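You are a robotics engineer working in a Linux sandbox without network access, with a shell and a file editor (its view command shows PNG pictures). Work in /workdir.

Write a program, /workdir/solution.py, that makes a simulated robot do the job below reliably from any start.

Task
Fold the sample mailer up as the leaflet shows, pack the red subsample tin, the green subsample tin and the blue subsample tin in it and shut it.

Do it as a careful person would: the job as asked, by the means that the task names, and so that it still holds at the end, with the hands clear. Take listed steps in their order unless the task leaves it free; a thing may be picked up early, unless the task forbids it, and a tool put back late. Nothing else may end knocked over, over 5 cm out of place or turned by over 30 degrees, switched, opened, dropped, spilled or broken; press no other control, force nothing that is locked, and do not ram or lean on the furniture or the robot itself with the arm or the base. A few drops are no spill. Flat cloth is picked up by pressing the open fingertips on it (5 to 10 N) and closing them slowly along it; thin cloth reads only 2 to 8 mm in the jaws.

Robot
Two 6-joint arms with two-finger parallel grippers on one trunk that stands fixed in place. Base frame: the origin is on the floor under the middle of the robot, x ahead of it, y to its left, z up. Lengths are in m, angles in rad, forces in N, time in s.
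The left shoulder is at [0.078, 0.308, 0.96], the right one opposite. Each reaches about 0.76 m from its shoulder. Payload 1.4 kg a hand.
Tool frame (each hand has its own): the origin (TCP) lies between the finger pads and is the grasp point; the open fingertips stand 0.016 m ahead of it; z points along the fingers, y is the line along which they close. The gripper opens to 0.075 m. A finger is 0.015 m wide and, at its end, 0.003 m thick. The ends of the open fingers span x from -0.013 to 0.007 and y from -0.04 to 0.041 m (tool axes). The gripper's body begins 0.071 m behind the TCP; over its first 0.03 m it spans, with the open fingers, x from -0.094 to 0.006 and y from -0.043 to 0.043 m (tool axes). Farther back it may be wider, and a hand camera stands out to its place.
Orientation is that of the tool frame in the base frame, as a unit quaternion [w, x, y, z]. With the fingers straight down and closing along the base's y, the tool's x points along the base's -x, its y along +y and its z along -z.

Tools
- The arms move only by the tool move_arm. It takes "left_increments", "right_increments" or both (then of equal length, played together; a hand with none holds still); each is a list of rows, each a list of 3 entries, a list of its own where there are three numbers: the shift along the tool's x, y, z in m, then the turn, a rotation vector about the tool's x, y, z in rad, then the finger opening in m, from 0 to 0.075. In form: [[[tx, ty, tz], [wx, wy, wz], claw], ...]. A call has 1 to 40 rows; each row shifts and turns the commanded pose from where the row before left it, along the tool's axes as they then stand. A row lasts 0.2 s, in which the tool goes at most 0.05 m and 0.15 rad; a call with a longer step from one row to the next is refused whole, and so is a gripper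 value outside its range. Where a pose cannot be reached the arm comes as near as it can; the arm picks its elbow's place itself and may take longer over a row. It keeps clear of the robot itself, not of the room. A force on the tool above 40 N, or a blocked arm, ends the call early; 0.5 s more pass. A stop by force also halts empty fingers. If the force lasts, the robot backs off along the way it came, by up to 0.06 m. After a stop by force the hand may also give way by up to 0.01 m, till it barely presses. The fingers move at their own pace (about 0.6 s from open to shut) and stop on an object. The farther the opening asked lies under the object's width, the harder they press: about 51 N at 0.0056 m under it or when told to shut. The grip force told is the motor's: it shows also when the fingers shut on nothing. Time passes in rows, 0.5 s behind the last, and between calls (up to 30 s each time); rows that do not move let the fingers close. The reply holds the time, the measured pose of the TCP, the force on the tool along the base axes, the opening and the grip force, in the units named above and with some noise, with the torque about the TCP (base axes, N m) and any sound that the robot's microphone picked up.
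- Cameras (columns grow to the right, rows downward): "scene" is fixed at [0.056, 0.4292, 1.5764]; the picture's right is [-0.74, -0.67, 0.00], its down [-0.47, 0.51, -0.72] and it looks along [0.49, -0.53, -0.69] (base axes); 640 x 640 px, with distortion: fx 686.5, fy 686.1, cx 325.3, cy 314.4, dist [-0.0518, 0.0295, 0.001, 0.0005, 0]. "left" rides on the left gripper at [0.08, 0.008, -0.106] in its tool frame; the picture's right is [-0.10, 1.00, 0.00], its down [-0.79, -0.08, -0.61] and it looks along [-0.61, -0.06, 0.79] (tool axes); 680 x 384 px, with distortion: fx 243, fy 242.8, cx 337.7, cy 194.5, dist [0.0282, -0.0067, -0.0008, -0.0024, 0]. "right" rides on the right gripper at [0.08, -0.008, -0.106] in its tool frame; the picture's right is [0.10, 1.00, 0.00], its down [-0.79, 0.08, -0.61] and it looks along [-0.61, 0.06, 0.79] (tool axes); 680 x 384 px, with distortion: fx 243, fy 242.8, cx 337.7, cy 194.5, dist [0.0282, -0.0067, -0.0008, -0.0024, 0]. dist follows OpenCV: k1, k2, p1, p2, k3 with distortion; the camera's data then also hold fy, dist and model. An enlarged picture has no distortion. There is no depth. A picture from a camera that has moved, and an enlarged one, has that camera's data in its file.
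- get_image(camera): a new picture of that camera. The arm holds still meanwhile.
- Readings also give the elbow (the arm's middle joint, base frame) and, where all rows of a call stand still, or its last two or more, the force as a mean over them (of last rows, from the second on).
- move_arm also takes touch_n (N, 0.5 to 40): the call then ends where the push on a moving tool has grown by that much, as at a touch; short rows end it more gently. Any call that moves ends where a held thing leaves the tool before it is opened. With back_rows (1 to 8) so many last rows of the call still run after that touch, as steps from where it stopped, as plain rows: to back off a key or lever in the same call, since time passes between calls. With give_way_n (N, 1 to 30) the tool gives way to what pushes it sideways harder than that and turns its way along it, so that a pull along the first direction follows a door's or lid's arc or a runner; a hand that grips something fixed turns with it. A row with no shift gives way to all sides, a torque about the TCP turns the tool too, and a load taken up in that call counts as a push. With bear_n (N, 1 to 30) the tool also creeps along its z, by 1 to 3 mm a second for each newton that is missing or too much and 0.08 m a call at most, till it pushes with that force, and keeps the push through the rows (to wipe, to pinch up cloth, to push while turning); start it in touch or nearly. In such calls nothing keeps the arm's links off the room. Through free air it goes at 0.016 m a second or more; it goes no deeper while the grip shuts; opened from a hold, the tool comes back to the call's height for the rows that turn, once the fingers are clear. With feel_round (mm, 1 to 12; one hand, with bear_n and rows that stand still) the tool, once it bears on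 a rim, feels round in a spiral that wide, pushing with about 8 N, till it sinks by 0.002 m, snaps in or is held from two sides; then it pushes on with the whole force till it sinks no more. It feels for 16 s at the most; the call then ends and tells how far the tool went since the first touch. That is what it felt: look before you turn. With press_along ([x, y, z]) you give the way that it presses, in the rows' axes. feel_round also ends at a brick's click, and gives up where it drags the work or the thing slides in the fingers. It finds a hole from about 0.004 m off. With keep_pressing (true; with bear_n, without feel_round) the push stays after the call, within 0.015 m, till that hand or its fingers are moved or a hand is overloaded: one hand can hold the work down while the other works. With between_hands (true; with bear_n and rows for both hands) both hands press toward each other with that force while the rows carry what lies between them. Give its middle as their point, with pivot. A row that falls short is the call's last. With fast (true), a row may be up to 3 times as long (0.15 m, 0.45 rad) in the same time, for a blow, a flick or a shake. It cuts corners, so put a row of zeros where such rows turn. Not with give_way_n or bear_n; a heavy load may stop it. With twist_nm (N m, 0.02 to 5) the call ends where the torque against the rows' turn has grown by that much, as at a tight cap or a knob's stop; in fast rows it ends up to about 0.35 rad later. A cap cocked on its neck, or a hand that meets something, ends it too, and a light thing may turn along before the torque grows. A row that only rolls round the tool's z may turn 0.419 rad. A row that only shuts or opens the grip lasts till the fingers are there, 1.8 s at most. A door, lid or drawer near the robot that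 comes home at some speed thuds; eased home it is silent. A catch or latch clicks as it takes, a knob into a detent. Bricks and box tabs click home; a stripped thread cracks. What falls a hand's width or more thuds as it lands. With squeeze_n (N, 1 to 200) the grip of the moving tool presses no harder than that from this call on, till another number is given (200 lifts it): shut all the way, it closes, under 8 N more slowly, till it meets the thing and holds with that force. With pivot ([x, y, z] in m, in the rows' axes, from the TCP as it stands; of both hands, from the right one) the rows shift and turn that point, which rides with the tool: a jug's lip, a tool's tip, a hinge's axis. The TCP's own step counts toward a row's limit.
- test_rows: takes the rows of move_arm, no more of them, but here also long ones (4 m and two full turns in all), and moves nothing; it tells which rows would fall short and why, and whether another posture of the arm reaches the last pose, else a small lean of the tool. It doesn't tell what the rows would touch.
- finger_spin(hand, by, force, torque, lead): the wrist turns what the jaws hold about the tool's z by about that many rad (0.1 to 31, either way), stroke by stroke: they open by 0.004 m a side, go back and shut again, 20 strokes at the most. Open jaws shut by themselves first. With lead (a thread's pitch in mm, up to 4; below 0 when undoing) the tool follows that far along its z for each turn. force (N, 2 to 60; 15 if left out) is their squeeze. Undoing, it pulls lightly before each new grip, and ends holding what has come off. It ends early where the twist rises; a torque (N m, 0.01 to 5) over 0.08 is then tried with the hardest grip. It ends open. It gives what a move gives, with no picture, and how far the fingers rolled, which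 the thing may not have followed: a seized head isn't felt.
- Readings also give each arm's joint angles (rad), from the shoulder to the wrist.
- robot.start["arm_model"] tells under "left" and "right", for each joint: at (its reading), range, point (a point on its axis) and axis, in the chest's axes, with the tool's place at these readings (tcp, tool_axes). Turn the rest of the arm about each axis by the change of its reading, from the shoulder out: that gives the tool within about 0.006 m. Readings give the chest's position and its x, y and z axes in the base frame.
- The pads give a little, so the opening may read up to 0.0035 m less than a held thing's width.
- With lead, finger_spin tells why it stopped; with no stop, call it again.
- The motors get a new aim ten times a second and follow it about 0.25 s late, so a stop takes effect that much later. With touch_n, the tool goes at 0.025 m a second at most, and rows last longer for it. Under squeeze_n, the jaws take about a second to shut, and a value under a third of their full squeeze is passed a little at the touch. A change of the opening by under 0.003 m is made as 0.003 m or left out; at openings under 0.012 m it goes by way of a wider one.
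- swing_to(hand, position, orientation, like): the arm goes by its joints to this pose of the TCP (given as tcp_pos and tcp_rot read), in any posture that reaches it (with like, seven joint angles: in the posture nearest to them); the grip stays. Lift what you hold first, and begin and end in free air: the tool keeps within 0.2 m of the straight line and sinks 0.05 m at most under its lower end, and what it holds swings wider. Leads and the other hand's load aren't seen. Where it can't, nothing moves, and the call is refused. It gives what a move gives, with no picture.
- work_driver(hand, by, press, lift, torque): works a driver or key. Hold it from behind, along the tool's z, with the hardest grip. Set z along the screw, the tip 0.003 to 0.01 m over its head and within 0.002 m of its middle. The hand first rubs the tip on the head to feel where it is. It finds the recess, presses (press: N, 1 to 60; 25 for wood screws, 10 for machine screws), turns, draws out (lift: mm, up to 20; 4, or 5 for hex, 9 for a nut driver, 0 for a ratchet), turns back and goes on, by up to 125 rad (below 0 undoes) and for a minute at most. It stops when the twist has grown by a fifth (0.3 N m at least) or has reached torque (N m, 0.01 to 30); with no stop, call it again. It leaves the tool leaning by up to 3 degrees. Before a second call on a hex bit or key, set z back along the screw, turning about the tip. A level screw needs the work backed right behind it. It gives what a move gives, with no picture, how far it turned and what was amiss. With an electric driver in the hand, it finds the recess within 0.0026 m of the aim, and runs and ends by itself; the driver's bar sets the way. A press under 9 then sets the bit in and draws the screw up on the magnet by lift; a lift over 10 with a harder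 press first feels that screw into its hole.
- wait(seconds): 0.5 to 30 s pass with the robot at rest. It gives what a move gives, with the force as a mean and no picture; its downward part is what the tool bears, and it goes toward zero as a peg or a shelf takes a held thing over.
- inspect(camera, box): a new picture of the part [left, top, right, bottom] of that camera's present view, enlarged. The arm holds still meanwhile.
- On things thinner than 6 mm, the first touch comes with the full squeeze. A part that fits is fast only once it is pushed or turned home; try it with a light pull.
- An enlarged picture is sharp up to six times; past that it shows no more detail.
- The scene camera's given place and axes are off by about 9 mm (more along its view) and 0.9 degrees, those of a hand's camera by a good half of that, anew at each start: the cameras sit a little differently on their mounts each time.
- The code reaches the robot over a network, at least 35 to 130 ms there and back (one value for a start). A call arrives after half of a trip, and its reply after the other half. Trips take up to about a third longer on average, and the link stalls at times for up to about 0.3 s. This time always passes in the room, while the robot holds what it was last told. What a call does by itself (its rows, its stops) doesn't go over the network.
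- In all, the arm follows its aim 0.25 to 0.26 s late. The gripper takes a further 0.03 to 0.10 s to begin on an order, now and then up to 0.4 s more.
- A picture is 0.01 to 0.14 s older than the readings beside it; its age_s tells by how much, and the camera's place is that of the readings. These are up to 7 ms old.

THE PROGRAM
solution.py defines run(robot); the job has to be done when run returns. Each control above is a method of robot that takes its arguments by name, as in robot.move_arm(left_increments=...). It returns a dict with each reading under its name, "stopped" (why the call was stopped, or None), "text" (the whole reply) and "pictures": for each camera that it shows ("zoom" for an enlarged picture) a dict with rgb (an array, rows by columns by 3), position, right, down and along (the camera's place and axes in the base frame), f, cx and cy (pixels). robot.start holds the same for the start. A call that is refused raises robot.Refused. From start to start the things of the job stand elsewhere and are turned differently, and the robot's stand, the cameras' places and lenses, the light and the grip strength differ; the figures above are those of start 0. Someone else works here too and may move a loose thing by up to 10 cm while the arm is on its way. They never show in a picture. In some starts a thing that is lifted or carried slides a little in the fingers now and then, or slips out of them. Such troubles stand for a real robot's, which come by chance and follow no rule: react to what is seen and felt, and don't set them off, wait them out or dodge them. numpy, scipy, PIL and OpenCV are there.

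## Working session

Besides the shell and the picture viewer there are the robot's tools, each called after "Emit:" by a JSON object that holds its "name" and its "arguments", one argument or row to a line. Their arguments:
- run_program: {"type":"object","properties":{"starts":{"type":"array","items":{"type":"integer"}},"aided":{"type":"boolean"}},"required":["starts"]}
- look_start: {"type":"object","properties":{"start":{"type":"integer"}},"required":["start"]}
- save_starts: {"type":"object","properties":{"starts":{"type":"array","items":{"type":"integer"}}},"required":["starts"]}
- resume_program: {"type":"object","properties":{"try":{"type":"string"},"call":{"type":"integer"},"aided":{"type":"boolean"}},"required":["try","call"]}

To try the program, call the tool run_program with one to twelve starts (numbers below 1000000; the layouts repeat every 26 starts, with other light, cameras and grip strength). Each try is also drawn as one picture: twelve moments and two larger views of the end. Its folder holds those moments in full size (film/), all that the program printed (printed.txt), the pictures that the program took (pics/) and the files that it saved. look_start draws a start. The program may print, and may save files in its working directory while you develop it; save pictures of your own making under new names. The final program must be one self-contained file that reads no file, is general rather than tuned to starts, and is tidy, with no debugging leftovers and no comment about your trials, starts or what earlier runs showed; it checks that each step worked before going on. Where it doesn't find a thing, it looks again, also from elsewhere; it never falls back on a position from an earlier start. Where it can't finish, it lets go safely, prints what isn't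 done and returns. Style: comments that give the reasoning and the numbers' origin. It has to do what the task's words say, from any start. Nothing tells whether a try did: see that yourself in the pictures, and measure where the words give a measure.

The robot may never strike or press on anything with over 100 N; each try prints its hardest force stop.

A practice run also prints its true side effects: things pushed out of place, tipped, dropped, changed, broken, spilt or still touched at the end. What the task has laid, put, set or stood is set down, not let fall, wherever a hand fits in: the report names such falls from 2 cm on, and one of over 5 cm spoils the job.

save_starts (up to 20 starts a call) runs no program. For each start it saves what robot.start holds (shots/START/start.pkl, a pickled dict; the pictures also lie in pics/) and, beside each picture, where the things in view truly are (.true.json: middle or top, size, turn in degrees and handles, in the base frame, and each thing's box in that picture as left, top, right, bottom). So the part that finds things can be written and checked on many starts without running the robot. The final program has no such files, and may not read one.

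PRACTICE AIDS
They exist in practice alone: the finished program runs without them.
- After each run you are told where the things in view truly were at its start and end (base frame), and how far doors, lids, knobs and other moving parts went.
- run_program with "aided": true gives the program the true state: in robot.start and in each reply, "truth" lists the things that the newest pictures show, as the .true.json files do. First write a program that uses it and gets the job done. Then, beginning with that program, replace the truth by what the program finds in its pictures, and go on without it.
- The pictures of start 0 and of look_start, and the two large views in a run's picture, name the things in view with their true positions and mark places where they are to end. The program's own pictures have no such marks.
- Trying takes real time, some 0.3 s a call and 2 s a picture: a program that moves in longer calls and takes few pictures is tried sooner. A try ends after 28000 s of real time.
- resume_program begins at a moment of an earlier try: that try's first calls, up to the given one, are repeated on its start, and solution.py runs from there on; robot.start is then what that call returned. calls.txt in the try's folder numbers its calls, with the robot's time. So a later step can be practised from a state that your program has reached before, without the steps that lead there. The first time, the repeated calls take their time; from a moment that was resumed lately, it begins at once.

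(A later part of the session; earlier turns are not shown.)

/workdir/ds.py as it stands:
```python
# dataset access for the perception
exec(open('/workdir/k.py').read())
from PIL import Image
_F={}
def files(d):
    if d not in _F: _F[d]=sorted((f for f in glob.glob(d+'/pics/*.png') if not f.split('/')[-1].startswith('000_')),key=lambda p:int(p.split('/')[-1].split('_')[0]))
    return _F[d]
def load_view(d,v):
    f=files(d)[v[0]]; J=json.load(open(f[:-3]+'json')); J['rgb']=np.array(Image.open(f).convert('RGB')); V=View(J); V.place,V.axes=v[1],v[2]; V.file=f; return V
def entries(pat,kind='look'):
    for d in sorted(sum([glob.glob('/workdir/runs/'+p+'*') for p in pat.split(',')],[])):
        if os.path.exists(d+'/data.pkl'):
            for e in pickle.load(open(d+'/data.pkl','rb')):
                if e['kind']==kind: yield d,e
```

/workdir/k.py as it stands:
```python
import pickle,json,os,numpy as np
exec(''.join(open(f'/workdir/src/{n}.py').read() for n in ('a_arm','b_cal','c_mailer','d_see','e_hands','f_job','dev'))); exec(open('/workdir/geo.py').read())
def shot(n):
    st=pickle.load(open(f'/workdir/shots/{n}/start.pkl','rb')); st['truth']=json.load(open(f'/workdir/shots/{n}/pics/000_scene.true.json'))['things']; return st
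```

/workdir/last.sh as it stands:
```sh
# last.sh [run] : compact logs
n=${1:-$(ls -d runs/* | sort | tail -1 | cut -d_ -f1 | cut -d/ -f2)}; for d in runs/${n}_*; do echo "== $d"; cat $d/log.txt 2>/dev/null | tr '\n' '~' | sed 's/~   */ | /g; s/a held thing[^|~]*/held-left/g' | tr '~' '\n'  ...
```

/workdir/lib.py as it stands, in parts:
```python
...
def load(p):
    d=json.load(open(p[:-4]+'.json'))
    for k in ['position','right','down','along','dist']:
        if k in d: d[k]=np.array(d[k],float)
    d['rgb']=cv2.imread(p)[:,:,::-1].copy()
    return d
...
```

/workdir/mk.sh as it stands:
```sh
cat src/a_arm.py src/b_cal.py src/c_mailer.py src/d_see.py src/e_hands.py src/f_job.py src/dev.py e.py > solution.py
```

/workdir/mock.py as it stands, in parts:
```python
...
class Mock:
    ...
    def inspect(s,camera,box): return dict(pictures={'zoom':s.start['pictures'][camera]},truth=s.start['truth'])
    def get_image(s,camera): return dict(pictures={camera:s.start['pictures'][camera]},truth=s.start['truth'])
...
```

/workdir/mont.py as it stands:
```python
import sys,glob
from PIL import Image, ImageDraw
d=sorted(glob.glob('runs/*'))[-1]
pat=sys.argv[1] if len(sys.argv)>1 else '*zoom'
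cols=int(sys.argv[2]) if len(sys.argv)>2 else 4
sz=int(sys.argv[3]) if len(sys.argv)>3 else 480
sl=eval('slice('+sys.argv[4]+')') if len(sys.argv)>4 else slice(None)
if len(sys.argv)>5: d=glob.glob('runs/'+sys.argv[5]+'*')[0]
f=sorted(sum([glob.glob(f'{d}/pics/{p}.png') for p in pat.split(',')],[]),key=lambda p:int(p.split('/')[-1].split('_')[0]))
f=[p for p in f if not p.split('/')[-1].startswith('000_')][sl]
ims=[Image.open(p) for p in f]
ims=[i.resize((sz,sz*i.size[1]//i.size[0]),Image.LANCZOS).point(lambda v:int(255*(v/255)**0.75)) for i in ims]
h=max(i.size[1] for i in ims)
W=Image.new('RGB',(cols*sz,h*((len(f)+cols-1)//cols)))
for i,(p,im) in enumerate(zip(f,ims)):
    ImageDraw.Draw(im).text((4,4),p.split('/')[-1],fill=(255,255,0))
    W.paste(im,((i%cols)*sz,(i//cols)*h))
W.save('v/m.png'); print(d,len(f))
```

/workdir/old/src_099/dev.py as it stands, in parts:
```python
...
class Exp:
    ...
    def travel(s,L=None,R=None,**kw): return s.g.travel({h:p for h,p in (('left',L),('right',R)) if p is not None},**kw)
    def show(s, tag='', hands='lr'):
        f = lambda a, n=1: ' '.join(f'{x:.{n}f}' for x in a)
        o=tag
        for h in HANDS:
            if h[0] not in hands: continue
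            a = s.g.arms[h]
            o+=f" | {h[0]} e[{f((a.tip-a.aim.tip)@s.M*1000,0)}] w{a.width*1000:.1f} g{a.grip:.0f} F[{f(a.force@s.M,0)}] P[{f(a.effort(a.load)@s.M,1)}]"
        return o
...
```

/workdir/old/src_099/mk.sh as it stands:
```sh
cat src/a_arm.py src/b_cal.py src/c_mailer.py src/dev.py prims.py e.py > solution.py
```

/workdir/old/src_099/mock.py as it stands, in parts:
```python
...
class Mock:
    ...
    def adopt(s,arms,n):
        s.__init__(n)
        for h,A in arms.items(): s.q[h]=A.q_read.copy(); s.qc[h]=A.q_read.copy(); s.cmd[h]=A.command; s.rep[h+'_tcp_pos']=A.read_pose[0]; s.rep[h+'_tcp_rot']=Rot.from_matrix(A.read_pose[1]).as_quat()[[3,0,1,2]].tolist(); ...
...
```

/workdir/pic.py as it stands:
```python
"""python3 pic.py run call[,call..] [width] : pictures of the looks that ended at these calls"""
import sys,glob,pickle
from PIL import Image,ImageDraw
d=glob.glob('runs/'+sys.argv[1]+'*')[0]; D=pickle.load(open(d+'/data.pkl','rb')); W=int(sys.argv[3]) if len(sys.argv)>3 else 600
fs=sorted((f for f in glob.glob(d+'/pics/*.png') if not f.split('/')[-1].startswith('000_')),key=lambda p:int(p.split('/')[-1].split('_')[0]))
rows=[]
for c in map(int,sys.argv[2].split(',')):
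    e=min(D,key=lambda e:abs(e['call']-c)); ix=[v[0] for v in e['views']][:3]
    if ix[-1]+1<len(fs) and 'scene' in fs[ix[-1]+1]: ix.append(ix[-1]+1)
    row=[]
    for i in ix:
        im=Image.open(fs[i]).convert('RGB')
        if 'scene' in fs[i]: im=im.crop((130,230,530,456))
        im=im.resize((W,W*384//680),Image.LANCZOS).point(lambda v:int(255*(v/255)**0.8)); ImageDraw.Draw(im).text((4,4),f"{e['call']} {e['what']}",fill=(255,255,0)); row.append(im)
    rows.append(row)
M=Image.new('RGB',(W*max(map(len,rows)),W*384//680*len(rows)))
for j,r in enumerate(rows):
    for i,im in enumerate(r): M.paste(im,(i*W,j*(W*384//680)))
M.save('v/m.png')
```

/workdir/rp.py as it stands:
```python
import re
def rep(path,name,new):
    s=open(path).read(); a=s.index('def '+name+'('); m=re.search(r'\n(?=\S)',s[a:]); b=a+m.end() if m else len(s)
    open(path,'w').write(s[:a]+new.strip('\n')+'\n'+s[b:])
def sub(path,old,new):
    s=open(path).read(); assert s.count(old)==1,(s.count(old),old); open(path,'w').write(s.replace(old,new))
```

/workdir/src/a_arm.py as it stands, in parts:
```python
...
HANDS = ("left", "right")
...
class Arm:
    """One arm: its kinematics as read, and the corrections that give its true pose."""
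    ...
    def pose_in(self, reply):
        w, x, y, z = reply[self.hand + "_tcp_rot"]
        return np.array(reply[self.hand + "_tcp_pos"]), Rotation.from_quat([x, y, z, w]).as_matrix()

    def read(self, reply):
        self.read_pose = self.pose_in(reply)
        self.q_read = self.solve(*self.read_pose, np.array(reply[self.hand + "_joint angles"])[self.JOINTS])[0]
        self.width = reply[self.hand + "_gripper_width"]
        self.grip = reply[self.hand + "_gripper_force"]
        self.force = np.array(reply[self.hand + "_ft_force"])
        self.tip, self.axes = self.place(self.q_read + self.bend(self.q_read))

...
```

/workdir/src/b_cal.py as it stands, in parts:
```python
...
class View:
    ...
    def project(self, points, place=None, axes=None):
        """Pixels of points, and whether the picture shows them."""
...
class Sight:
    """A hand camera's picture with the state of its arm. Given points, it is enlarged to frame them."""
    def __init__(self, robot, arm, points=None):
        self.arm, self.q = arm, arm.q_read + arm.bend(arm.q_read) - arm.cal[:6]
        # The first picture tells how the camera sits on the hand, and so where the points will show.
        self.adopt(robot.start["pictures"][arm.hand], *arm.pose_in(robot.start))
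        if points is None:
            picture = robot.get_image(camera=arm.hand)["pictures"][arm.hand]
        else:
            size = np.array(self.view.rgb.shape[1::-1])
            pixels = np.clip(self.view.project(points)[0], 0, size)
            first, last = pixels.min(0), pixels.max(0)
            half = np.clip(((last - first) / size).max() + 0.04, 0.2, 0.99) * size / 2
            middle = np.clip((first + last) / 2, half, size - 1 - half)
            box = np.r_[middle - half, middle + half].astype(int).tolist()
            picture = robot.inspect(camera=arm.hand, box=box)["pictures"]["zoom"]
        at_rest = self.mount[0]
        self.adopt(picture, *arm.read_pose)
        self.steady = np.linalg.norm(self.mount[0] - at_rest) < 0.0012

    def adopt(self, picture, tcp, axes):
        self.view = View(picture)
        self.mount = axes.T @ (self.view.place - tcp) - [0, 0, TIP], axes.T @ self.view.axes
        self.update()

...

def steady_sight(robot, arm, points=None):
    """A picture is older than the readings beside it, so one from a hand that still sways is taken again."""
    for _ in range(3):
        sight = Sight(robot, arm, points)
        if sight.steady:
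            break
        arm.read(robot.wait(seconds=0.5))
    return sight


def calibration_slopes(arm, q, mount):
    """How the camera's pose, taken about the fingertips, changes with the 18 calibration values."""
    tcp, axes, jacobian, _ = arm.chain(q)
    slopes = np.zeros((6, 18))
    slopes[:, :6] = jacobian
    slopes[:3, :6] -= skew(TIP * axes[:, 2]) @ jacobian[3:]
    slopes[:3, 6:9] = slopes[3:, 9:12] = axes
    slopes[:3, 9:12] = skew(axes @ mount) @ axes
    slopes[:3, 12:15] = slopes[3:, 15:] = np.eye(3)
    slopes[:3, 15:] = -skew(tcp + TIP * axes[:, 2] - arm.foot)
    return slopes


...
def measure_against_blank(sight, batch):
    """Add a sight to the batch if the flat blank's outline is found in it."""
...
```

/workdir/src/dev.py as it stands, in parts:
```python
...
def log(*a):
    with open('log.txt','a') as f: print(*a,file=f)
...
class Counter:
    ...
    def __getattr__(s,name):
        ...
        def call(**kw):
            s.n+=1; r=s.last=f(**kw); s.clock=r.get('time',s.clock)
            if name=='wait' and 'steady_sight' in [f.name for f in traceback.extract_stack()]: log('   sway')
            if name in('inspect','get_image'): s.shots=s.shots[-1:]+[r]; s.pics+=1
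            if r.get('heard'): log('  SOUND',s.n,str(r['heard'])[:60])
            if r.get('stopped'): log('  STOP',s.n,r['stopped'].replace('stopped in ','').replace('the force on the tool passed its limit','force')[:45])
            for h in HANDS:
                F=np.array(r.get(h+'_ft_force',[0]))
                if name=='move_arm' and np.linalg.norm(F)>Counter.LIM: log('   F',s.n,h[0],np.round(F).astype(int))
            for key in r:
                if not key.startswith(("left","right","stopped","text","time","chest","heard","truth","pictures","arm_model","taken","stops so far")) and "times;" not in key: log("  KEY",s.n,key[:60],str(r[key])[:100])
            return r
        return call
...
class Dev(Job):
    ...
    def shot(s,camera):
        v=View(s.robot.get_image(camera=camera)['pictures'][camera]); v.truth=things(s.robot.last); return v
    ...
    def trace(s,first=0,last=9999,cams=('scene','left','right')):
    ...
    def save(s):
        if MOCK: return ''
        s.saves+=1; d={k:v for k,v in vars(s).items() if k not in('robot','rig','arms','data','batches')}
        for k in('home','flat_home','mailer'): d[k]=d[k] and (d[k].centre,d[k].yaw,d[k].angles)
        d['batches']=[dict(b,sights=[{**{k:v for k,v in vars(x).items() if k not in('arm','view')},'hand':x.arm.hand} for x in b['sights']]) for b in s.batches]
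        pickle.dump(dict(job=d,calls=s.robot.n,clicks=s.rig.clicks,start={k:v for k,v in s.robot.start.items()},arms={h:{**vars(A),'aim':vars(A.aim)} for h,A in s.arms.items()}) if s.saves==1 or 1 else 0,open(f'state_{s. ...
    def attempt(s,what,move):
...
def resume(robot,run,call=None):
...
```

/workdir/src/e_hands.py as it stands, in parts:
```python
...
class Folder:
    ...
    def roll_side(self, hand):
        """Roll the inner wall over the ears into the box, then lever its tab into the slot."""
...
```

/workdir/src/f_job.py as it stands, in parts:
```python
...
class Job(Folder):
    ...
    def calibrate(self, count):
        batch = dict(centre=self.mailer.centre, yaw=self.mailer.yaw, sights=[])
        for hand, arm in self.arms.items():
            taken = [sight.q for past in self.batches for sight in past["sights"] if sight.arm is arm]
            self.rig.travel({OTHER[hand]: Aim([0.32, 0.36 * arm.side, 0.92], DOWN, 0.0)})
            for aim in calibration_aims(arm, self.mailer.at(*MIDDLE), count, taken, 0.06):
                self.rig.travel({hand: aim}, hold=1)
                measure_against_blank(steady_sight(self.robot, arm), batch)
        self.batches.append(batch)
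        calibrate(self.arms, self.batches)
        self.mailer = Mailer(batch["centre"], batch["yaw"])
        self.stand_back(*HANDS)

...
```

```bash
cd /workdir && sh last.sh
```

```text
== runs/111_start15
0 find the mailer and the tins | sway | sway | sway | sway | sway | sway | sway | cal [4.3 2. ] 0.41 miss 0.5 0.6 0.7 0.4 0.5 0.4 0.8 0.6
34 put the red tin aside | tin [0. 0.] 0 | tin [-2.  0.] 0
50 calibrate the arms | sway | sway | sway | sway | sway | sway | sway | sway | sway | sway | sway | sway | cal [3.8 2.6] 0.37 miss 0.5 0.7 0.4 0.7 0.5 0.6 0.9 0.4 1.3 0.8 1.2 1.1
97 crease the left side flap | 111 M5,1,-1 liw=13
111 crease the right side flap | 125 M6,2,-0 riw=11
125 crease the front wall | 139 M5,0,-1 fw=7
139 crease the back wall | sway | sway | sway | 151 M5,0,-1  | sway | sway | sway | 171 M6,0,0 bw=30 fw=9
171 raise the front wall | sway | sway | sway | 195 M7,4,2 fw=49
195 raise the back wall | sway | sway | sway | 207 M7,4,2  | sway | sway | sway | sway | 234 M8,-0,2 rlw=-16 l=6 bw=135 | 256 M6,7,4 rlw=-3 rbe=-26 bw? lbe?
256 fold the right back ear in | sway | sway | sway | 273 M-5,-1,1 fw=89 lbe=-26 bw=88 l=-0 | sway | sway | sway | 292 M-5,-1,1  rbe?
292 fold the right back ear in | sway | sway | sway | 308 M-5,-1,1 bw=79 rbe=81
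308 fold the right front ear in | sway | sway | sway | sway | 329 M-5,-1,1 rfe=86
329 fold the left back ear in | 341 M0,19,-3  fw? | 352 M6,1,-1 fw=88 | 367 M5,1,-1 bw=88 lbe?
367 fold the left back ear in | 377 M5,2,-1 bw=79 lbe=76
377 fold the left front ear in | 390 M5,2,-1 lfe=83
390 stand the back wall up | 398 M5,3,-1 bw=92
398 raise the left side wall | 423 M5,3,-1 bw=82 lbe=80 low? lwt? liw?
423 stand the back wall up | 431 M5,3,-1 bw=92
431 roll the left inner wall down till it clicks | 458 M16,7,-3 lfe=89 lwt=74 low=88 liw=67 lbe=89 llw=7 | TROUBLE 465 an arm fell short of its way roll_side/latch/_logged/move/send | 469 M15,7,-3 lwt=69 liw=111
calls 469 pics 137 time 696 real 663
```

```bash
cd /workdir && python3 mock.py 15 c | cut -c1-150; python3 pic.py 111_start15 458,469 680; python3 - <<'E'
import pickle,numpy as np
np.set_printoptions(precision=1,suppress=True,linewidth=200)
exec(open('ds.py').read())
d=pickle.load(open('runs/111_start15/state_431.pkl','rb'))
for h in HANDS:
    A=Arm(d['start'],h); S=Sight.__new__(Sight); S.arm=A; S.q=A.q; S.adopt(d['start']['pictures'][h],*A.pose_in(d['start'])); print(h,S.mount[0]*1000,[tuple((x['mount'][0]*1000).round(1).tolist()) for b in d['job']['batches'] for x in b['sights'] if x['hand']==h])
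for m in pickle.load(open('runs/111_start15/moves.pkl','rb'))[-28:]: print(m['call'],m['h'][0],m['by'][0][:5],m['tip']*1000,m['F'],np.degrees(m['q']).round())
E
```

```text
15 ok calls 479 time 861 rows 2757 pics 92
    raise_fron>raise_front:r shelf 14
    raise_fron>raise_front/crank:r LR 12
left [  78.3    7.7 -122.6] [(79.8, 8.8, -122.3), (79.2, 8.7, -122.5), (78.5, 8.6, -121.9), (78.7, 7.0, -122.2), (79.7, 9.0, -122.5), (79.8, 8.5, -122.5), (80.1, 8.9, -122.4), (78.9, 8.9, -122.2), (78.9, 7.2, -122.9), (79.0, 7.0, -122.1)]
right [  79.6   -7.8 -123.1] [(79.8, -7.4, -123.0), (79.2, -8.0, -123.2), (79.8, -7.9, -123.0), (79.2, -8.3, -123.2), (79.7, -7.4, -122.8), (80.0, -8.4, -122.9), (79.9, -7.5, -122.6), (79.3, -7.8, -123.0), (79.5, -8.1, -122.6), (79.4, -7.5, -123.1)]
429 l stand [ 2.4 -0.1  0.5] [ 5.4 -0.7  1. ] [  8.   6. 106.  58.  83.  15.]
432 l roll_ [ 4.9  2.7 -2. ] [-6.6 -1.8  2. ] [  1.  38. 102.  34.  43. -13.]
433 l <lamb [-3.3  0.4 -4.6] [ 6.9  1.5 -2.9] [  8.  41. 105.  20.  44.  -2.]
434 l roll_ [-3.3  5.1 -4.5] [ 5.3  3.  -3.4] [ 13.  32. 116.   3.  48.   4.]
435 l roll_ [  6.9  17.6 -10.7] [ 7.4  7.5 -4.2] [ 16.  28. 124. -10.  51.   8.]
436 l roll_ [  9.4  20.9 -10.9] [ 7.  10.1 -3.4] [ 17.  28. 125. -13.  52.   8.]
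437 l roll_ [ 11.8  21.9 -10.9] [ 8.4  9.9 -3.4] [ 18.  27. 126. -15.  53.   9.]
438 l roll_ [ 13.2  23.4 -11.1] [ 8.1 10.9 -3. ] [ 18.  27. 127. -16.  53.   9.]
439 l roll_ [ 13.7  23.  -11. ] [ 8.4 11.8 -2.7] [ 18.  27. 127. -16.  53.   9.]
440 l roll_ [ 13.9  22.9 -11. ] [ 7.2  9.7 -4. ] [ 18.  27. 127. -16.  53.   9.]
441 l roll_ [ 13.7  22.8 -11. ] [ 7.2 10.5 -4.6] [ 18.  27. 127. -16.  53.   9.]
442 l roll_ [ 13.5  22.6 -11.1] [ 7.1  9.  -4. ] [ 18.  27. 127. -16.  53.   9.]
443 l roll_ [-1.4 -7.3  1.9] [-0.2  3.  -2. ] [ 26.  23. 127. -13.  70.  14.]
444 l roll_ [ -3.4 -10.4   4.9] [-3.8  4.9  5.4] [ 33.  23. 121.  -0.  87.  19.]
445 l roll_ [-3.5 -9.8  6.8] [-2.8  2.9  7.6] [ 34.  25. 120.  -1.  89.  20.]
446 l roll_ [-3.  -6.5  1.5] [-2.2  2.6  7.4] [ 34.  25. 120.  -1.  89.  20.]
447 l roll_ [ 5.1 -9.9  4.6] [-3.5  1.1  3.5] [ 37.  29. 115.   6.  97.  24.]
448 l roll_ [ 5.5 -7.6  3.3] [-3.2  1.   4.8] [ 37.  29. 115.   6.  98.  24.]
449 l roll_ [ 5.4 -7.3  3. ] [-2.6  0.9  4. ] [ 37.  29. 115.   6.  98.  24.]
450 l roll_ [ 5.3 -7.5  3. ] [-2.3  0.8  3.7] [ 37.  29. 115.   6.  98.  24.]
451 l roll_ [ 5.2 -7.7  2.7] [-2.6  1.1  4.1] [ 37.  29. 115.   6.  98.  24.]
452 l roll_ [ 4.9 -7.9  2.7] [-1.8  1.9  2.9] [ 37.  29. 115.   6.  98.  24.]
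453 l roll_ [ 5.2 -7.5  2.8] [-1.4  1.5  2.1] [ 37.  29. 115.   6.  98.  24.]
454 l roll_ [ 4.5 -7.8  2.6] [-2.   0.2  3.5] [ 37.  29. 115.   6.  98.  24.]
459 l roll_ [-1.6  0.9  1.4] [ 3.4 -3.5  0.7] [ 41.  33. 107.  13. 105.  26.]
460 l roll_ [ 0.3 -0.6  1.3] [ 2.8 -4.9  0.2] [ 41.  33. 107.  13. 105.  26.]
461 l roll_ [-0.3 -0.1 -6.7] [-0.1 -0.7 -6.1] [ 41.  32. 106.  15. 105.  26.]
464 l roll_ [-1.6  1.5 -0.3] [ 2.2 -3.9  0.7] [ 41.  32. 107.  15. 105.  26.]
```

View /workdir/v/m.png

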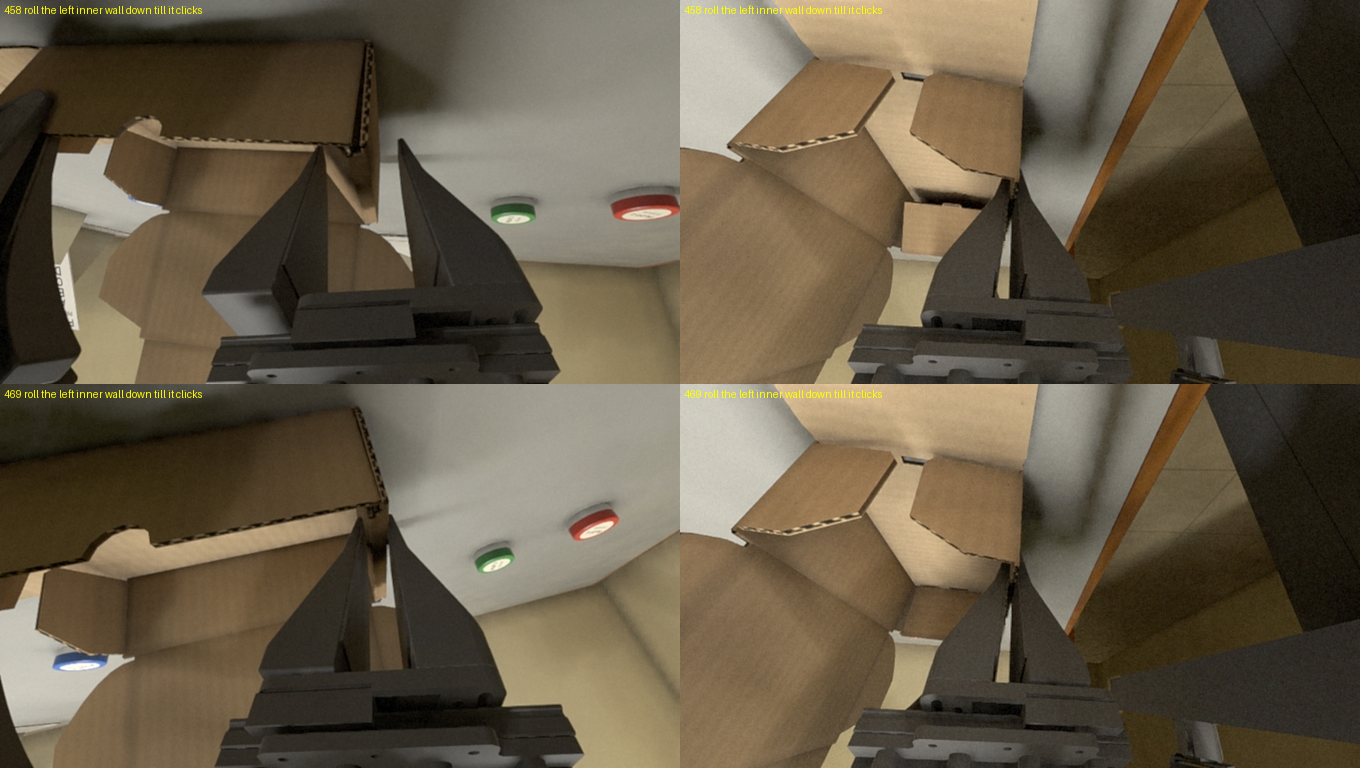

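```bash
cd /workdir && python3 pic.py 111_start15 431 680; python3 - <<'E'
exec(open('ds.py').read())
np.set_printoptions(precision=1,suppress=True,linewidth=200)
A=Arm(shot(15),'left'); print(np.degrees(A.low),np.degrees(A.high))
E
grep -n "def side\b\|def side(" -A62 prims.py | sed -n 18,62p | cut -c1-230
```

```text
[-148.  -88.    2.  -88.    2. -118.] [173. 118. 175.  88. 178. 118.]
153-    if not skip:
154-        p=A(0,0); out=p.but(tip=p.tip+0.022*U)
155-        g.travel({hand:out.but(tip=out.tip+0.04*UP)}); g.move({hand:out.but(tip=out.tip+0.005*UP)}); g.settle(hand); g.move({hand:[out,p]},step=0.006)
156-        g.crank(hand,A,0,28,lead=7,most=2); x.look('28',hand[0])
157-        if not MOCK and x.ang.get(hand[0]+'ow',0)<12: raise Trouble('outer')
158-        g.crank(hand,A,28,92,lead=14,most=2); look('92'); x.robot.wait(seconds=3)
159-        if not MOCK and x.ang.get(hand[0]+'ow',0)<70: raise Trouble('outer')
160-        e=A(42,0); e=e.but(tip=e.tip-0.035*e.axes[:,2]); q=B(66,16); e2=q.but(tip=q.tip-0.05*q.axes[:,2])
161-        g.move({hand:[A(75,0.5),A(58,0),A(42,0),e,e2,q,B(66,6)]},step=0.015); look('free'); x.save('g'+hand[0])
162-    if skip: g.move({hand:B(66,6)})
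163-    for a,b in ((66,124),(124,160),(160,204),(204,230)):
164-        g.crank(hand,B,a,b,lead=24,most=3); look(str(b))
165-        if not MOCK and x.ang.get(hand[0]+'ow',0)<75: raise Trouble('outer')
166-    x.save('h'+hand[0])
167-def hold_wall(x,hand,F=18,to=88,u=62,lean=28):
168-    g=x.g; s=g.arms[hand].side; m=x.model()
169-    def H(th,w,F=0,h=35,M=0):
170-        a=m.folded({'front':th}); p=Aim(a.on('front',s*u,-51.5-h),rot(m.axes[:,0],90-th)@m.hand(s*90,s*lean),w,-F*UP); chk(f'H{th}',a,**{hand[0].upper():p}); return p
171-    th=m.angles['front']
172-    g.travel({hand:H(th,0.03,h=100)}); g.move({hand:[H(th,0.03,h=65),H(th,0.03)]}); g.settle(hand)
173-    g.move({hand:H(th,0)},hold=4,squeeze_n=200)
174-    g.move({hand:[H(t,0,f) for t,f in ((th,4),((th+to)/2,8),(to,10),(to,F))]},swing=0.06); x.look('pinch',hand[0],update=True)
175-    return H
176-def let_go(x,hand):
177-    g=x.g; s=g.arms[hand].side; a=g.arms[hand].aim.but(push=np.zeros(3))
178-    g.move({hand:a}); g.move({hand:a.but(opening=0.025)},hold=1); a=a.but(opening=0.025)
179-    g.move({hand:[a.but(tip=a.tip+0.05*UP),a.but(tip=a.tip+0.06*UP+0.16*s*x.M[:,0]-0.03*x.M[:,1])]})
180-def latch(x,hand,V=-18,LV=-27,h=14,sq=30):
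181-    g=x.g; arm=g.arms[hand]; s=arm.side; x.look('b',hand[0],update=True); m=x.model(); c0=getattr(g,'clicks',0)
182-    def Ro(lean,F,gap=0):
183-        a=math.radians(abs(lean)); d=(h+9.5*math.sin(a))/math.cos(a) if lean>0 else h; w=9.5*math.cos(a)+d*math.sin(a)+gap
184-        p=jaw(m,s,m.at(s*(85.1-gap/2 if lean>0 else 94.6+gap/2),V,61-d),-lean,w/1000,-1 if lean>0 else 1,-F*UP,LV).but(opening=w/1000 if gap else 0)
185-        chk(lean,m,**{hand[0].upper():p,HANDS[s<0][0].upper():g.arms[HANDS[s<0]].aim}); return p
186-    def look(t): x.look2(t,hand)
187-    C=lambda z,w:jaw(m,s,m.at(s*94.6,V,z),0,w,1,(0,0,0),LV)
188-    g.move({hand:[C(36,0.028),C(35,0.016),C(35,0.0095).but(opening=0)]},step=0.002,swing=0.05,hold=3); look('deep')
189-    g.move({hand:C(35,0.0095).but(opening=0.013)},hold=1); g.move({hand:Ro(0,0,3.5)},step=0.005); g.settle(hand); look('13')
190-    g.move({hand:Ro(0,0)},hold=6,squeeze_n=sq); look('shut')
191-    for lean in (14,19,24):
192-        g.move({hand:Ro(lean,8)},swing=0.04); look(f'roll {lean}')
193-        if getattr(g,'clicks',0)>c0: break
194-    else:
195-        if not MOCK: raise Trouble('click')
196-    g.move({hand:arm.aim.but(opening=0.026,push=np.zeros(3))},hold=2,squeeze_n=200)
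197-    p=Ro(0,0,18); g.move({hand:[p,p.but(tip=p.tip+0.05*UP)]},step=0.02); look('out')
```

View /workdir/v/m.png

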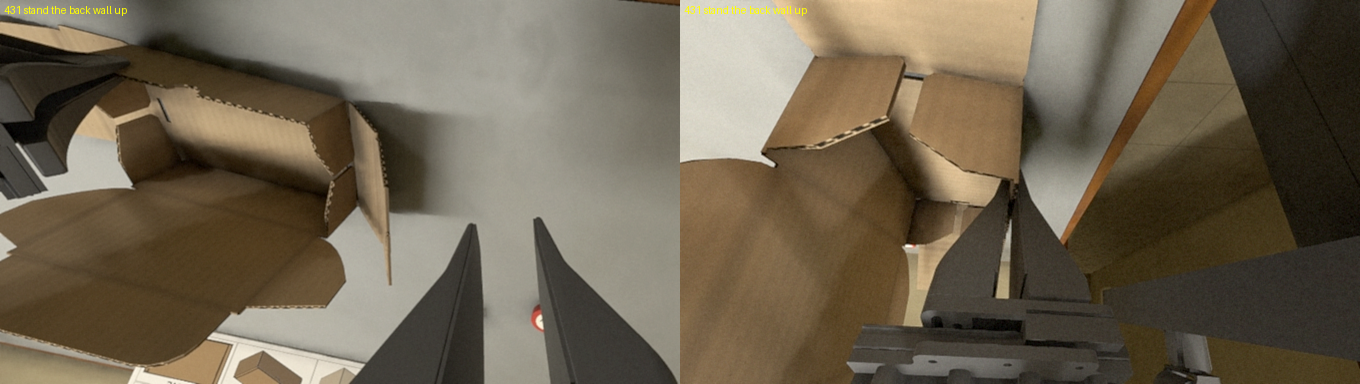

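```bash
cd /workdir && python3 - <<'E'
exec(open('rp.py').read())
s=open('src/b_cal.py').read()
a=s.index("def steady_sight"); b=s.index("def calibration_slopes")
s=s[:a]+s[b:]
a=s.index("        # The first picture tells how"); b=s.index("    def adopt")
s=s[:a]+'''        if points is None:
            self.adopt(robot.get_image(camera=arm.hand)["pictures"][arm.hand], *arm.read_pose)
            return
        # The first picture tells how the camera sits on the hand, and so where the points will show.
        self.adopt(robot.start["pictures"][arm.hand], *arm.pose_in(robot.start))
        size = np.array(self.view.rgb.shape[1::-1])
        pixels = np.clip(self.view.project(points)[0], 0, size)
        first, last = pixels.min(0), pixels.max(0)
        half = np.clip(((last - first) / size).max() + 0.04, 0.2, 0.99) * size / 2
        middle = np.clip((first + last) / 2, half, size - 1 - half)
        reply = robot.inspect(camera=arm.hand, box=np.r_[middle - half, middle + half].astype(int).tolist())
        self.adopt(reply["pictures"]["zoom"], *arm.read_pose)

'''+s[b:]
open('src/b_cal.py','w').write(s)
sub('src/f_job.py',"""                self.rig.travel({hand: aim}, hold=1)
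                measure_against_blank(steady_sight(self.robot, arm), batch)""","""                self.rig.travel({hand: aim}, hold=4)     # a picture is older than its readings: stand still first
                measure_against_blank(Sight(self.robot, arm), batch)""")
sub('src/f_job.py',"steady_sight","Sight"); sub('src/e_hands.py',"steady_sight","Sight")
sub('src/dev.py',"""            for key in r:
""","""            for key in r:
                if "out of reach" in key: log("  FAR",s.n,key[:200],str(r[key])[:200])
""")
E
cat > e.py <<'E'
def run(robot):
    j=resume(robot,'111_start15',431); j.STRICT=True; j.trace(2,5,('scene','left'))
    try: j.attempt('x',lambda:j.roll_side('left'))
    except Halt: pass
E
sh mk.sh
```

```text
(no output)
```

Emit:
{"name": "resume_program", "arguments": {
  "try": "111_start15",
  "call": 431,
  "aided": true
}}

```text
start 15: the program crashed; ended at 659 s after 0 calls; force stops 0; side effects: mailer front is still touched; picture: runs/112_start15/film.png
truly, at the start (base frame, m): sample mailer middle [0.427, -0.042, 0.741], turned -97.0 degrees; subsample tin middle [0.498, 0.216, 0.749], turned -120.0 degrees; sample mailer inside top [0.431, -0.042, 0.743], turned -97.0 degrees; subsample tin middle [0.609, 0.157, 0.749], turned -179.0 degrees; subsample tin middle [0.563, -0.313, 0.749], turned -100.0 degrees; sample mailer left front ear middle [0.361, 0.079, 0.741], turned to -0.0 degrees (shut 90.0, open 0.0); sample mailer left inner wall middle [0.448, 0.144, 0.741], turned to -0.0 degrees (shut 90.0, open 0.0); sample mailer left wall top middle [0.445, 0.112, 0.741], turned to -0.0 degrees (shut 90.0, open 0.0); sample mailer left outer wall middle [0.441, 0.08, 0.741], turned to -0.0 degrees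 (shut 90.0, open 0.0); sample mailer right front ear middle [0.336, -0.144, 0.741], turned to -0.0 degrees (shut 90.0, open 0.0); sample mailer front wall middle [0.347, -0.032, 0.741], turned to 0.0 degrees (shut 90.0, open 0.0); sample mailer right outer wall middle [0.413, -0.163, 0.741], turned to -0.0 degrees (shut 90.0, open 0.0); sample mailer left back ear middle [0.518, 0.061, 0.741], turned to 0.0 degrees (shut 90.0, open 0.0); sample mailer right wall top middle [0.409, -0.195, 0.741], turned to -0.0 degrees (shut 90.0, open 0.0); sample mailer right inner wall middle [0.406, -0.227, 0.741], turned to -0.0 degrees (shut 90.0, open 0.0); sample mailer right back ear middle [0.493, -0.162, 0.741], turned to 0.0 degrees (shut 90.0, open 0.0)
truly, at the end (base frame, m): sample mailer middle [0.419, -0.038, 0.742], turned -97.0 degrees; subsample tin middle [0.586, 0.257, 0.749], turned -113.0 degrees; sample mailer inside top [0.423, -0.038, 0.743], turned -97.0 degrees; subsample tin middle [0.609, 0.157, 0.749], turned -179.0 degrees; subsample tin middle [0.563, -0.313, 0.749], turned -100.0 degrees; sample mailer right front ear middle [0.378, -0.125, 0.77], turned to 85.9 degrees (shut 90.0, open 0.0); sample mailer front wall middle [0.367, -0.031, 0.77], turned to 87.8 degrees (shut 90.0, open 0.0); sample mailer right back ear middle [0.436, -0.134, 0.768], turned to 80.4 degrees (shut 90.0, open 0.0); sample mailer right outer wall middle [0.404, -0.159, 0.742], turned to 0.6 degrees (shut 90.0, open 0.0); sample mailer right wall top middle [0.4, -0.191, 0.742], turned to -0.6 degrees (shut 90.0, open 0.0); sample mailer right lid wing middle [0.454, -0.146, 0.85], turned to -3.7 degrees (shut 90.0, open 0.0); sample mailer back wall middle [0.469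, -0.044, 0.771], turned to 92.2 degrees (shut 90.0, open 0.0); sample mailer lid middle [0.465, -0.043, 0.849], turned to 1.1 degrees (shut 90.0, open 0.0); sample mailer right inner wall middle [0.396, -0.222, 0.748], turned to 11.5 degrees (shut 90.0, open 0.0); sample mailer left front ear middle [0.401, 0.058, 0.77], turned to 83.5 degrees (shut 90.0, open 0.0); sample mailer tuck flap middle [0.461, -0.043, 0.924], turned to -0.9 degrees (shut 90.0, open 0.0)
truly, parts that move: sample mailer left front ear turns from 90 (shut) to 0 (open) degrees: -0 at the start, -0 to 141 on the way, 83.5 at the end; sample mailer left inner wall turns from 90 (shut) to 0 (open) degrees: -0 at the start, -0 to 37.7 on the way, 15.3 at the end; sample mailer left wall top turns from 90 (shut) to 0 (open) degrees: -0 at the start, -1 to 10.1 on the way, 1.4 at the end; sample mailer left outer wall turns from 90 (shut) to 0 (open) degrees: -0 at the start, -0.1 to 90.4 on the way, 45.7 at the end; sample mailer right front ear turns from 90 (shut) to 0 (open) degrees: -0 at the start, -0 to 146.8 on the way, 85.9 at the end; sample mailer front wall turns from 90 (shut) to 0 (open) degrees: 0 at the start, 0 to 99.4 on the way, 87.8 at the end; sample mailer right outer wall turns from 90 (shut) to 0 (open) degrees: -0 at the start, -0.1 to 1.2 on the way, 0.6 at the end; sample mailer left back ear turns from 90 (shut) to 0 (open) degrees: 0 at the start, -54.5 to 130.6 on the way, 87.7 at the end
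Traceback (most recent call last):
  File "solution.py", line 1796, in run
    try: j.attempt('x',lambda:j.roll_side('left'))
         ~~~~~~~~~^^^^^^^^^^^^^^^^^^^^^^^^^^^^^^^^
  File "solution.py", line 1757, in attempt
    s.save(); s.what=what; log(f"{s.robot.n} {what}")
    ~~~~~~^^
  File "solution.py", line 1755, in save
    pickle.dump(dict(job=d,calls=s.robot.n,clicks=s.rig.clicks,start={k:v for k,v in s.robot.start.items()},arms={h:{**vars(A),'aim':vars(A.aim)} for h,A in s.arms.items()}) if s.saves==1 or 1 else 0,open(f'state_{s.robot.n}.pkl','wb'))
    ~~~~~~~~~~~^^^^^^^^^^^^^^^^^^^^^^^^^^^^^^^^^^^^^^^^^^^^^^^^^^^^^^^^^^^^^^^^^^^^^^^^^^^^^^^^^^^^^^^^^^^^^^^^^^^^^^^^^^^^^^^^^^^^^^^^^^^^^^^^^^^^^^^^^^^^^^^^^^^^^^^^^^^^^^^^^^^^^^^^^^^^^^^^^^^^^^^^^^^^^^^^^^^^^^^^^^^^^^^^^^^^^^^^^^^^^
_pickle.PicklingError: Can't pickle <class '<run_path>.Mailer'>: import of module '<run_path>' failed
```

```bash
cd /workdir && sh last.sh "" 900; python3 mont.py '*scene' 4 400 0,4
```

```text
== runs/112_start15Traceback (most recent call last):
  File "/workdir/mont.py", line 13, in <module>
    h=max(i.size[1] for i in ims)
ValueError: max() iterable argument is empty
```

View /workdir/v/m.png

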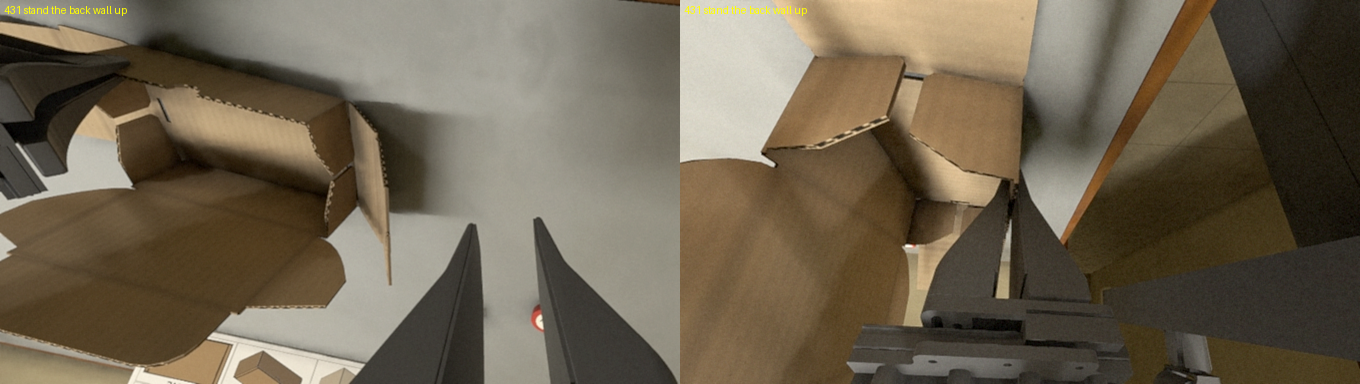

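```bash
cd /workdir && sed -i "s/('robot','rig','arms','data','batches')/('robot','rig','arms','data','batches','tm')/" src/dev.py && sh mk.sh
```

```text
(no output)
```

Emit:
{"name": "resume_program", "arguments": {
  "try": "111_start15",
  "call": 431,
  "aided": true
}}

```text
start 15: the program ran to its end; ended at 694 s after 40 calls; force stops 0; side effects: mailer front is still touched; mailer left side is still touched; mailer left inner is still touched; picture: runs/113_start15/film.png
truly, at the start (base frame, m): sample mailer middle [0.427, -0.042, 0.741], turned -97.0 degrees; subsample tin middle [0.498, 0.216, 0.749], turned -120.0 degrees; sample mailer inside top [0.431, -0.042, 0.743], turned -97.0 degrees; subsample tin middle [0.609, 0.157, 0.749], turned -179.0 degrees; subsample tin middle [0.563, -0.313, 0.749], turned -100.0 degrees; sample mailer left front ear middle [0.361, 0.079, 0.741], turned to -0.0 degrees (shut 90.0, open 0.0); sample mailer left inner wall middle [0.448, 0.144, 0.741], turned to -0.0 degrees (shut 90.0, open 0.0); sample mailer left wall top middle [0.445, 0.112, 0.741], turned to -0.0 degrees (shut 90.0, open 0.0); sample mailer left outer wall middle [0.441, 0.08, 0.741], turned to -0.0 degrees (shut 90.0, open 0.0); sample mailer right front ear middle [0.336, -0.144, 0.741], turned to -0.0 degrees (shut 90.0, open 0.0); sample mailer front wall middle [0.347, -0.032, 0.741], turned to 0.0 degrees (shut 90.0, open 0.0); sample mailer right outer wall middle [0.413, -0.163, 0.741], turned to -0.0 degrees (shut 90.0, open 0.0); sample mailer left back ear middle [0.518, 0.061, 0.741], turned to 0.0 degrees (shut 90.0, open 0.0); sample mailer right wall top middle [0.409, -0.195, 0.741], turned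 to -0.0 degrees (shut 90.0, open 0.0); sample mailer right inner wall middle [0.406, -0.227, 0.741], turned to -0.0 degrees (shut 90.0, open 0.0); sample mailer right back ear middle [0.493, -0.162, 0.741], turned to 0.0 degrees (shut 90.0, open 0.0)
truly, at the end (base frame, m): sample mailer middle [0.423, -0.049, 0.741], turned -99.0 degrees; subsample tin middle [0.586, 0.257, 0.749], turned -113.0 degrees; sample mailer inside top [0.427, -0.05, 0.743], turned -99.0 degrees; subsample tin middle [0.609, 0.157, 0.749], turned -179.0 degrees; subsample tin middle [0.563, -0.313, 0.749], turned -100.0 degrees; sample mailer left wall top middle [0.437, 0.039, 0.801], turned to 63.7 degrees (shut 90.0, open 0.0); sample mailer left front ear middle [0.408, 0.044, 0.77], turned to 90.0 degrees (shut 90.0, open 0.0); sample mailer left inner wall middle [0.437, 0.037, 0.774], turned to 116.0 degrees (shut 90.0, open 0.0); sample mailer left outer wall middle [0.438, 0.043, 0.771], turned to 90.4 degrees (shut 90.0, open 0.0); sample mailer right front ear middle [0.378, -0.135, 0.77], turned to 85.8 degrees (shut 90.0, open 0.0); sample mailer left back ear middle [0.471, 0.034, 0.773], turned to 90.0 degrees (shut 90.0, open 0.0); sample mailer front wall middle [0.371, -0.041, 0.77], turned to 87.9 degrees (shut 90.0, open 0.0); sample mailer right outer wall middle [0.403, -0.17, 0.742], turned to 0.8 degrees (shut 90.0, open 0.0); sample mailer right back ear middle [0.441, -0.147, 0.772], turned to 80.4 degrees (shut 90.0, open 0.0); sample mailer left lid wing middle [0.506, 0.041, 0.849], turned to 6.7 degrees (shut 90.0, open 0.0); sample mailer right wall top middle [0.398, -0.202, 0.742], turned to -0.6 degrees (shut 90.0, open 0.0)
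truly, parts that move: sample mailer left front ear turns from 90 (shut) to 0 (open) degrees: -0 at the start, -0 to 95 on the way, 90 at the end; sample mailer left inner wall turns from 90 (shut) to 0 (open) degrees: -0 at the start, -0.9 to 120.3 on the way, 116 at the end; sample mailer left wall top turns from 90 (shut) to 0 (open) degrees: -0 at the start, -4.5 to 74.3 on the way, 63.7 at the end; sample mailer left outer wall turns from 90 (shut) to 0 (open) degrees: -0 at the start, -0 to 90.6 on the way, 90.4 at the end; sample mailer right front ear turns from 90 (shut) to 0 (open) degrees: -0 at the start, -0 to 85.9 on the way, 85.8 at the end; sample mailer front wall turns from 90 (shut) to 0 (open) degrees: 0 at the start, 0 to 88.8 on the way, 87.9 at the end; sample mailer right outer wall turns from 90 (shut) to 0 (open) degrees: -0 at the start, -0 to 0.8 on the way, 0.8 at the end; sample mailer left back ear turns from 90 (shut) to 0 (open) degrees: 0 at the start, 0 to 90.8 on the way, 90 at the end
```

```bash
cd /workdir && sh last.sh "" 900; python3 mont.py '*' 4 400 0,8
```

```text
== runs/113_start15
431 x
#2 Lroll_ l[ 0 -3 -4] M0,0,0 lwt=1 lbe=88
#3 Lcrank l[-5 -3 -5] M0,0,0 liw=5 lwt=-3 low=68 lfe=87
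#4 Lcrank l[-18  4 -11] M1,2,-2 liw=-0 low=71
#5 Lcrank l[-22  7 -11] M2,3,-2 t1  | 460 M17,8,-3 lfe=89 lwt=70 low=89 liw=90 lbe=89 llw=7 | FAR 467 left hand out of reach, approached as far as the arm can row 7 (row 7: the arm would meet the other arm; short by 0.004 m and 0.035 rad) | TROUBLE 467 an arm fell short of its way roll_side/latch/traced/_logged/move/send | 471 M16,8,-3 lwt=64 liw=116
runs/113_start15 8
```

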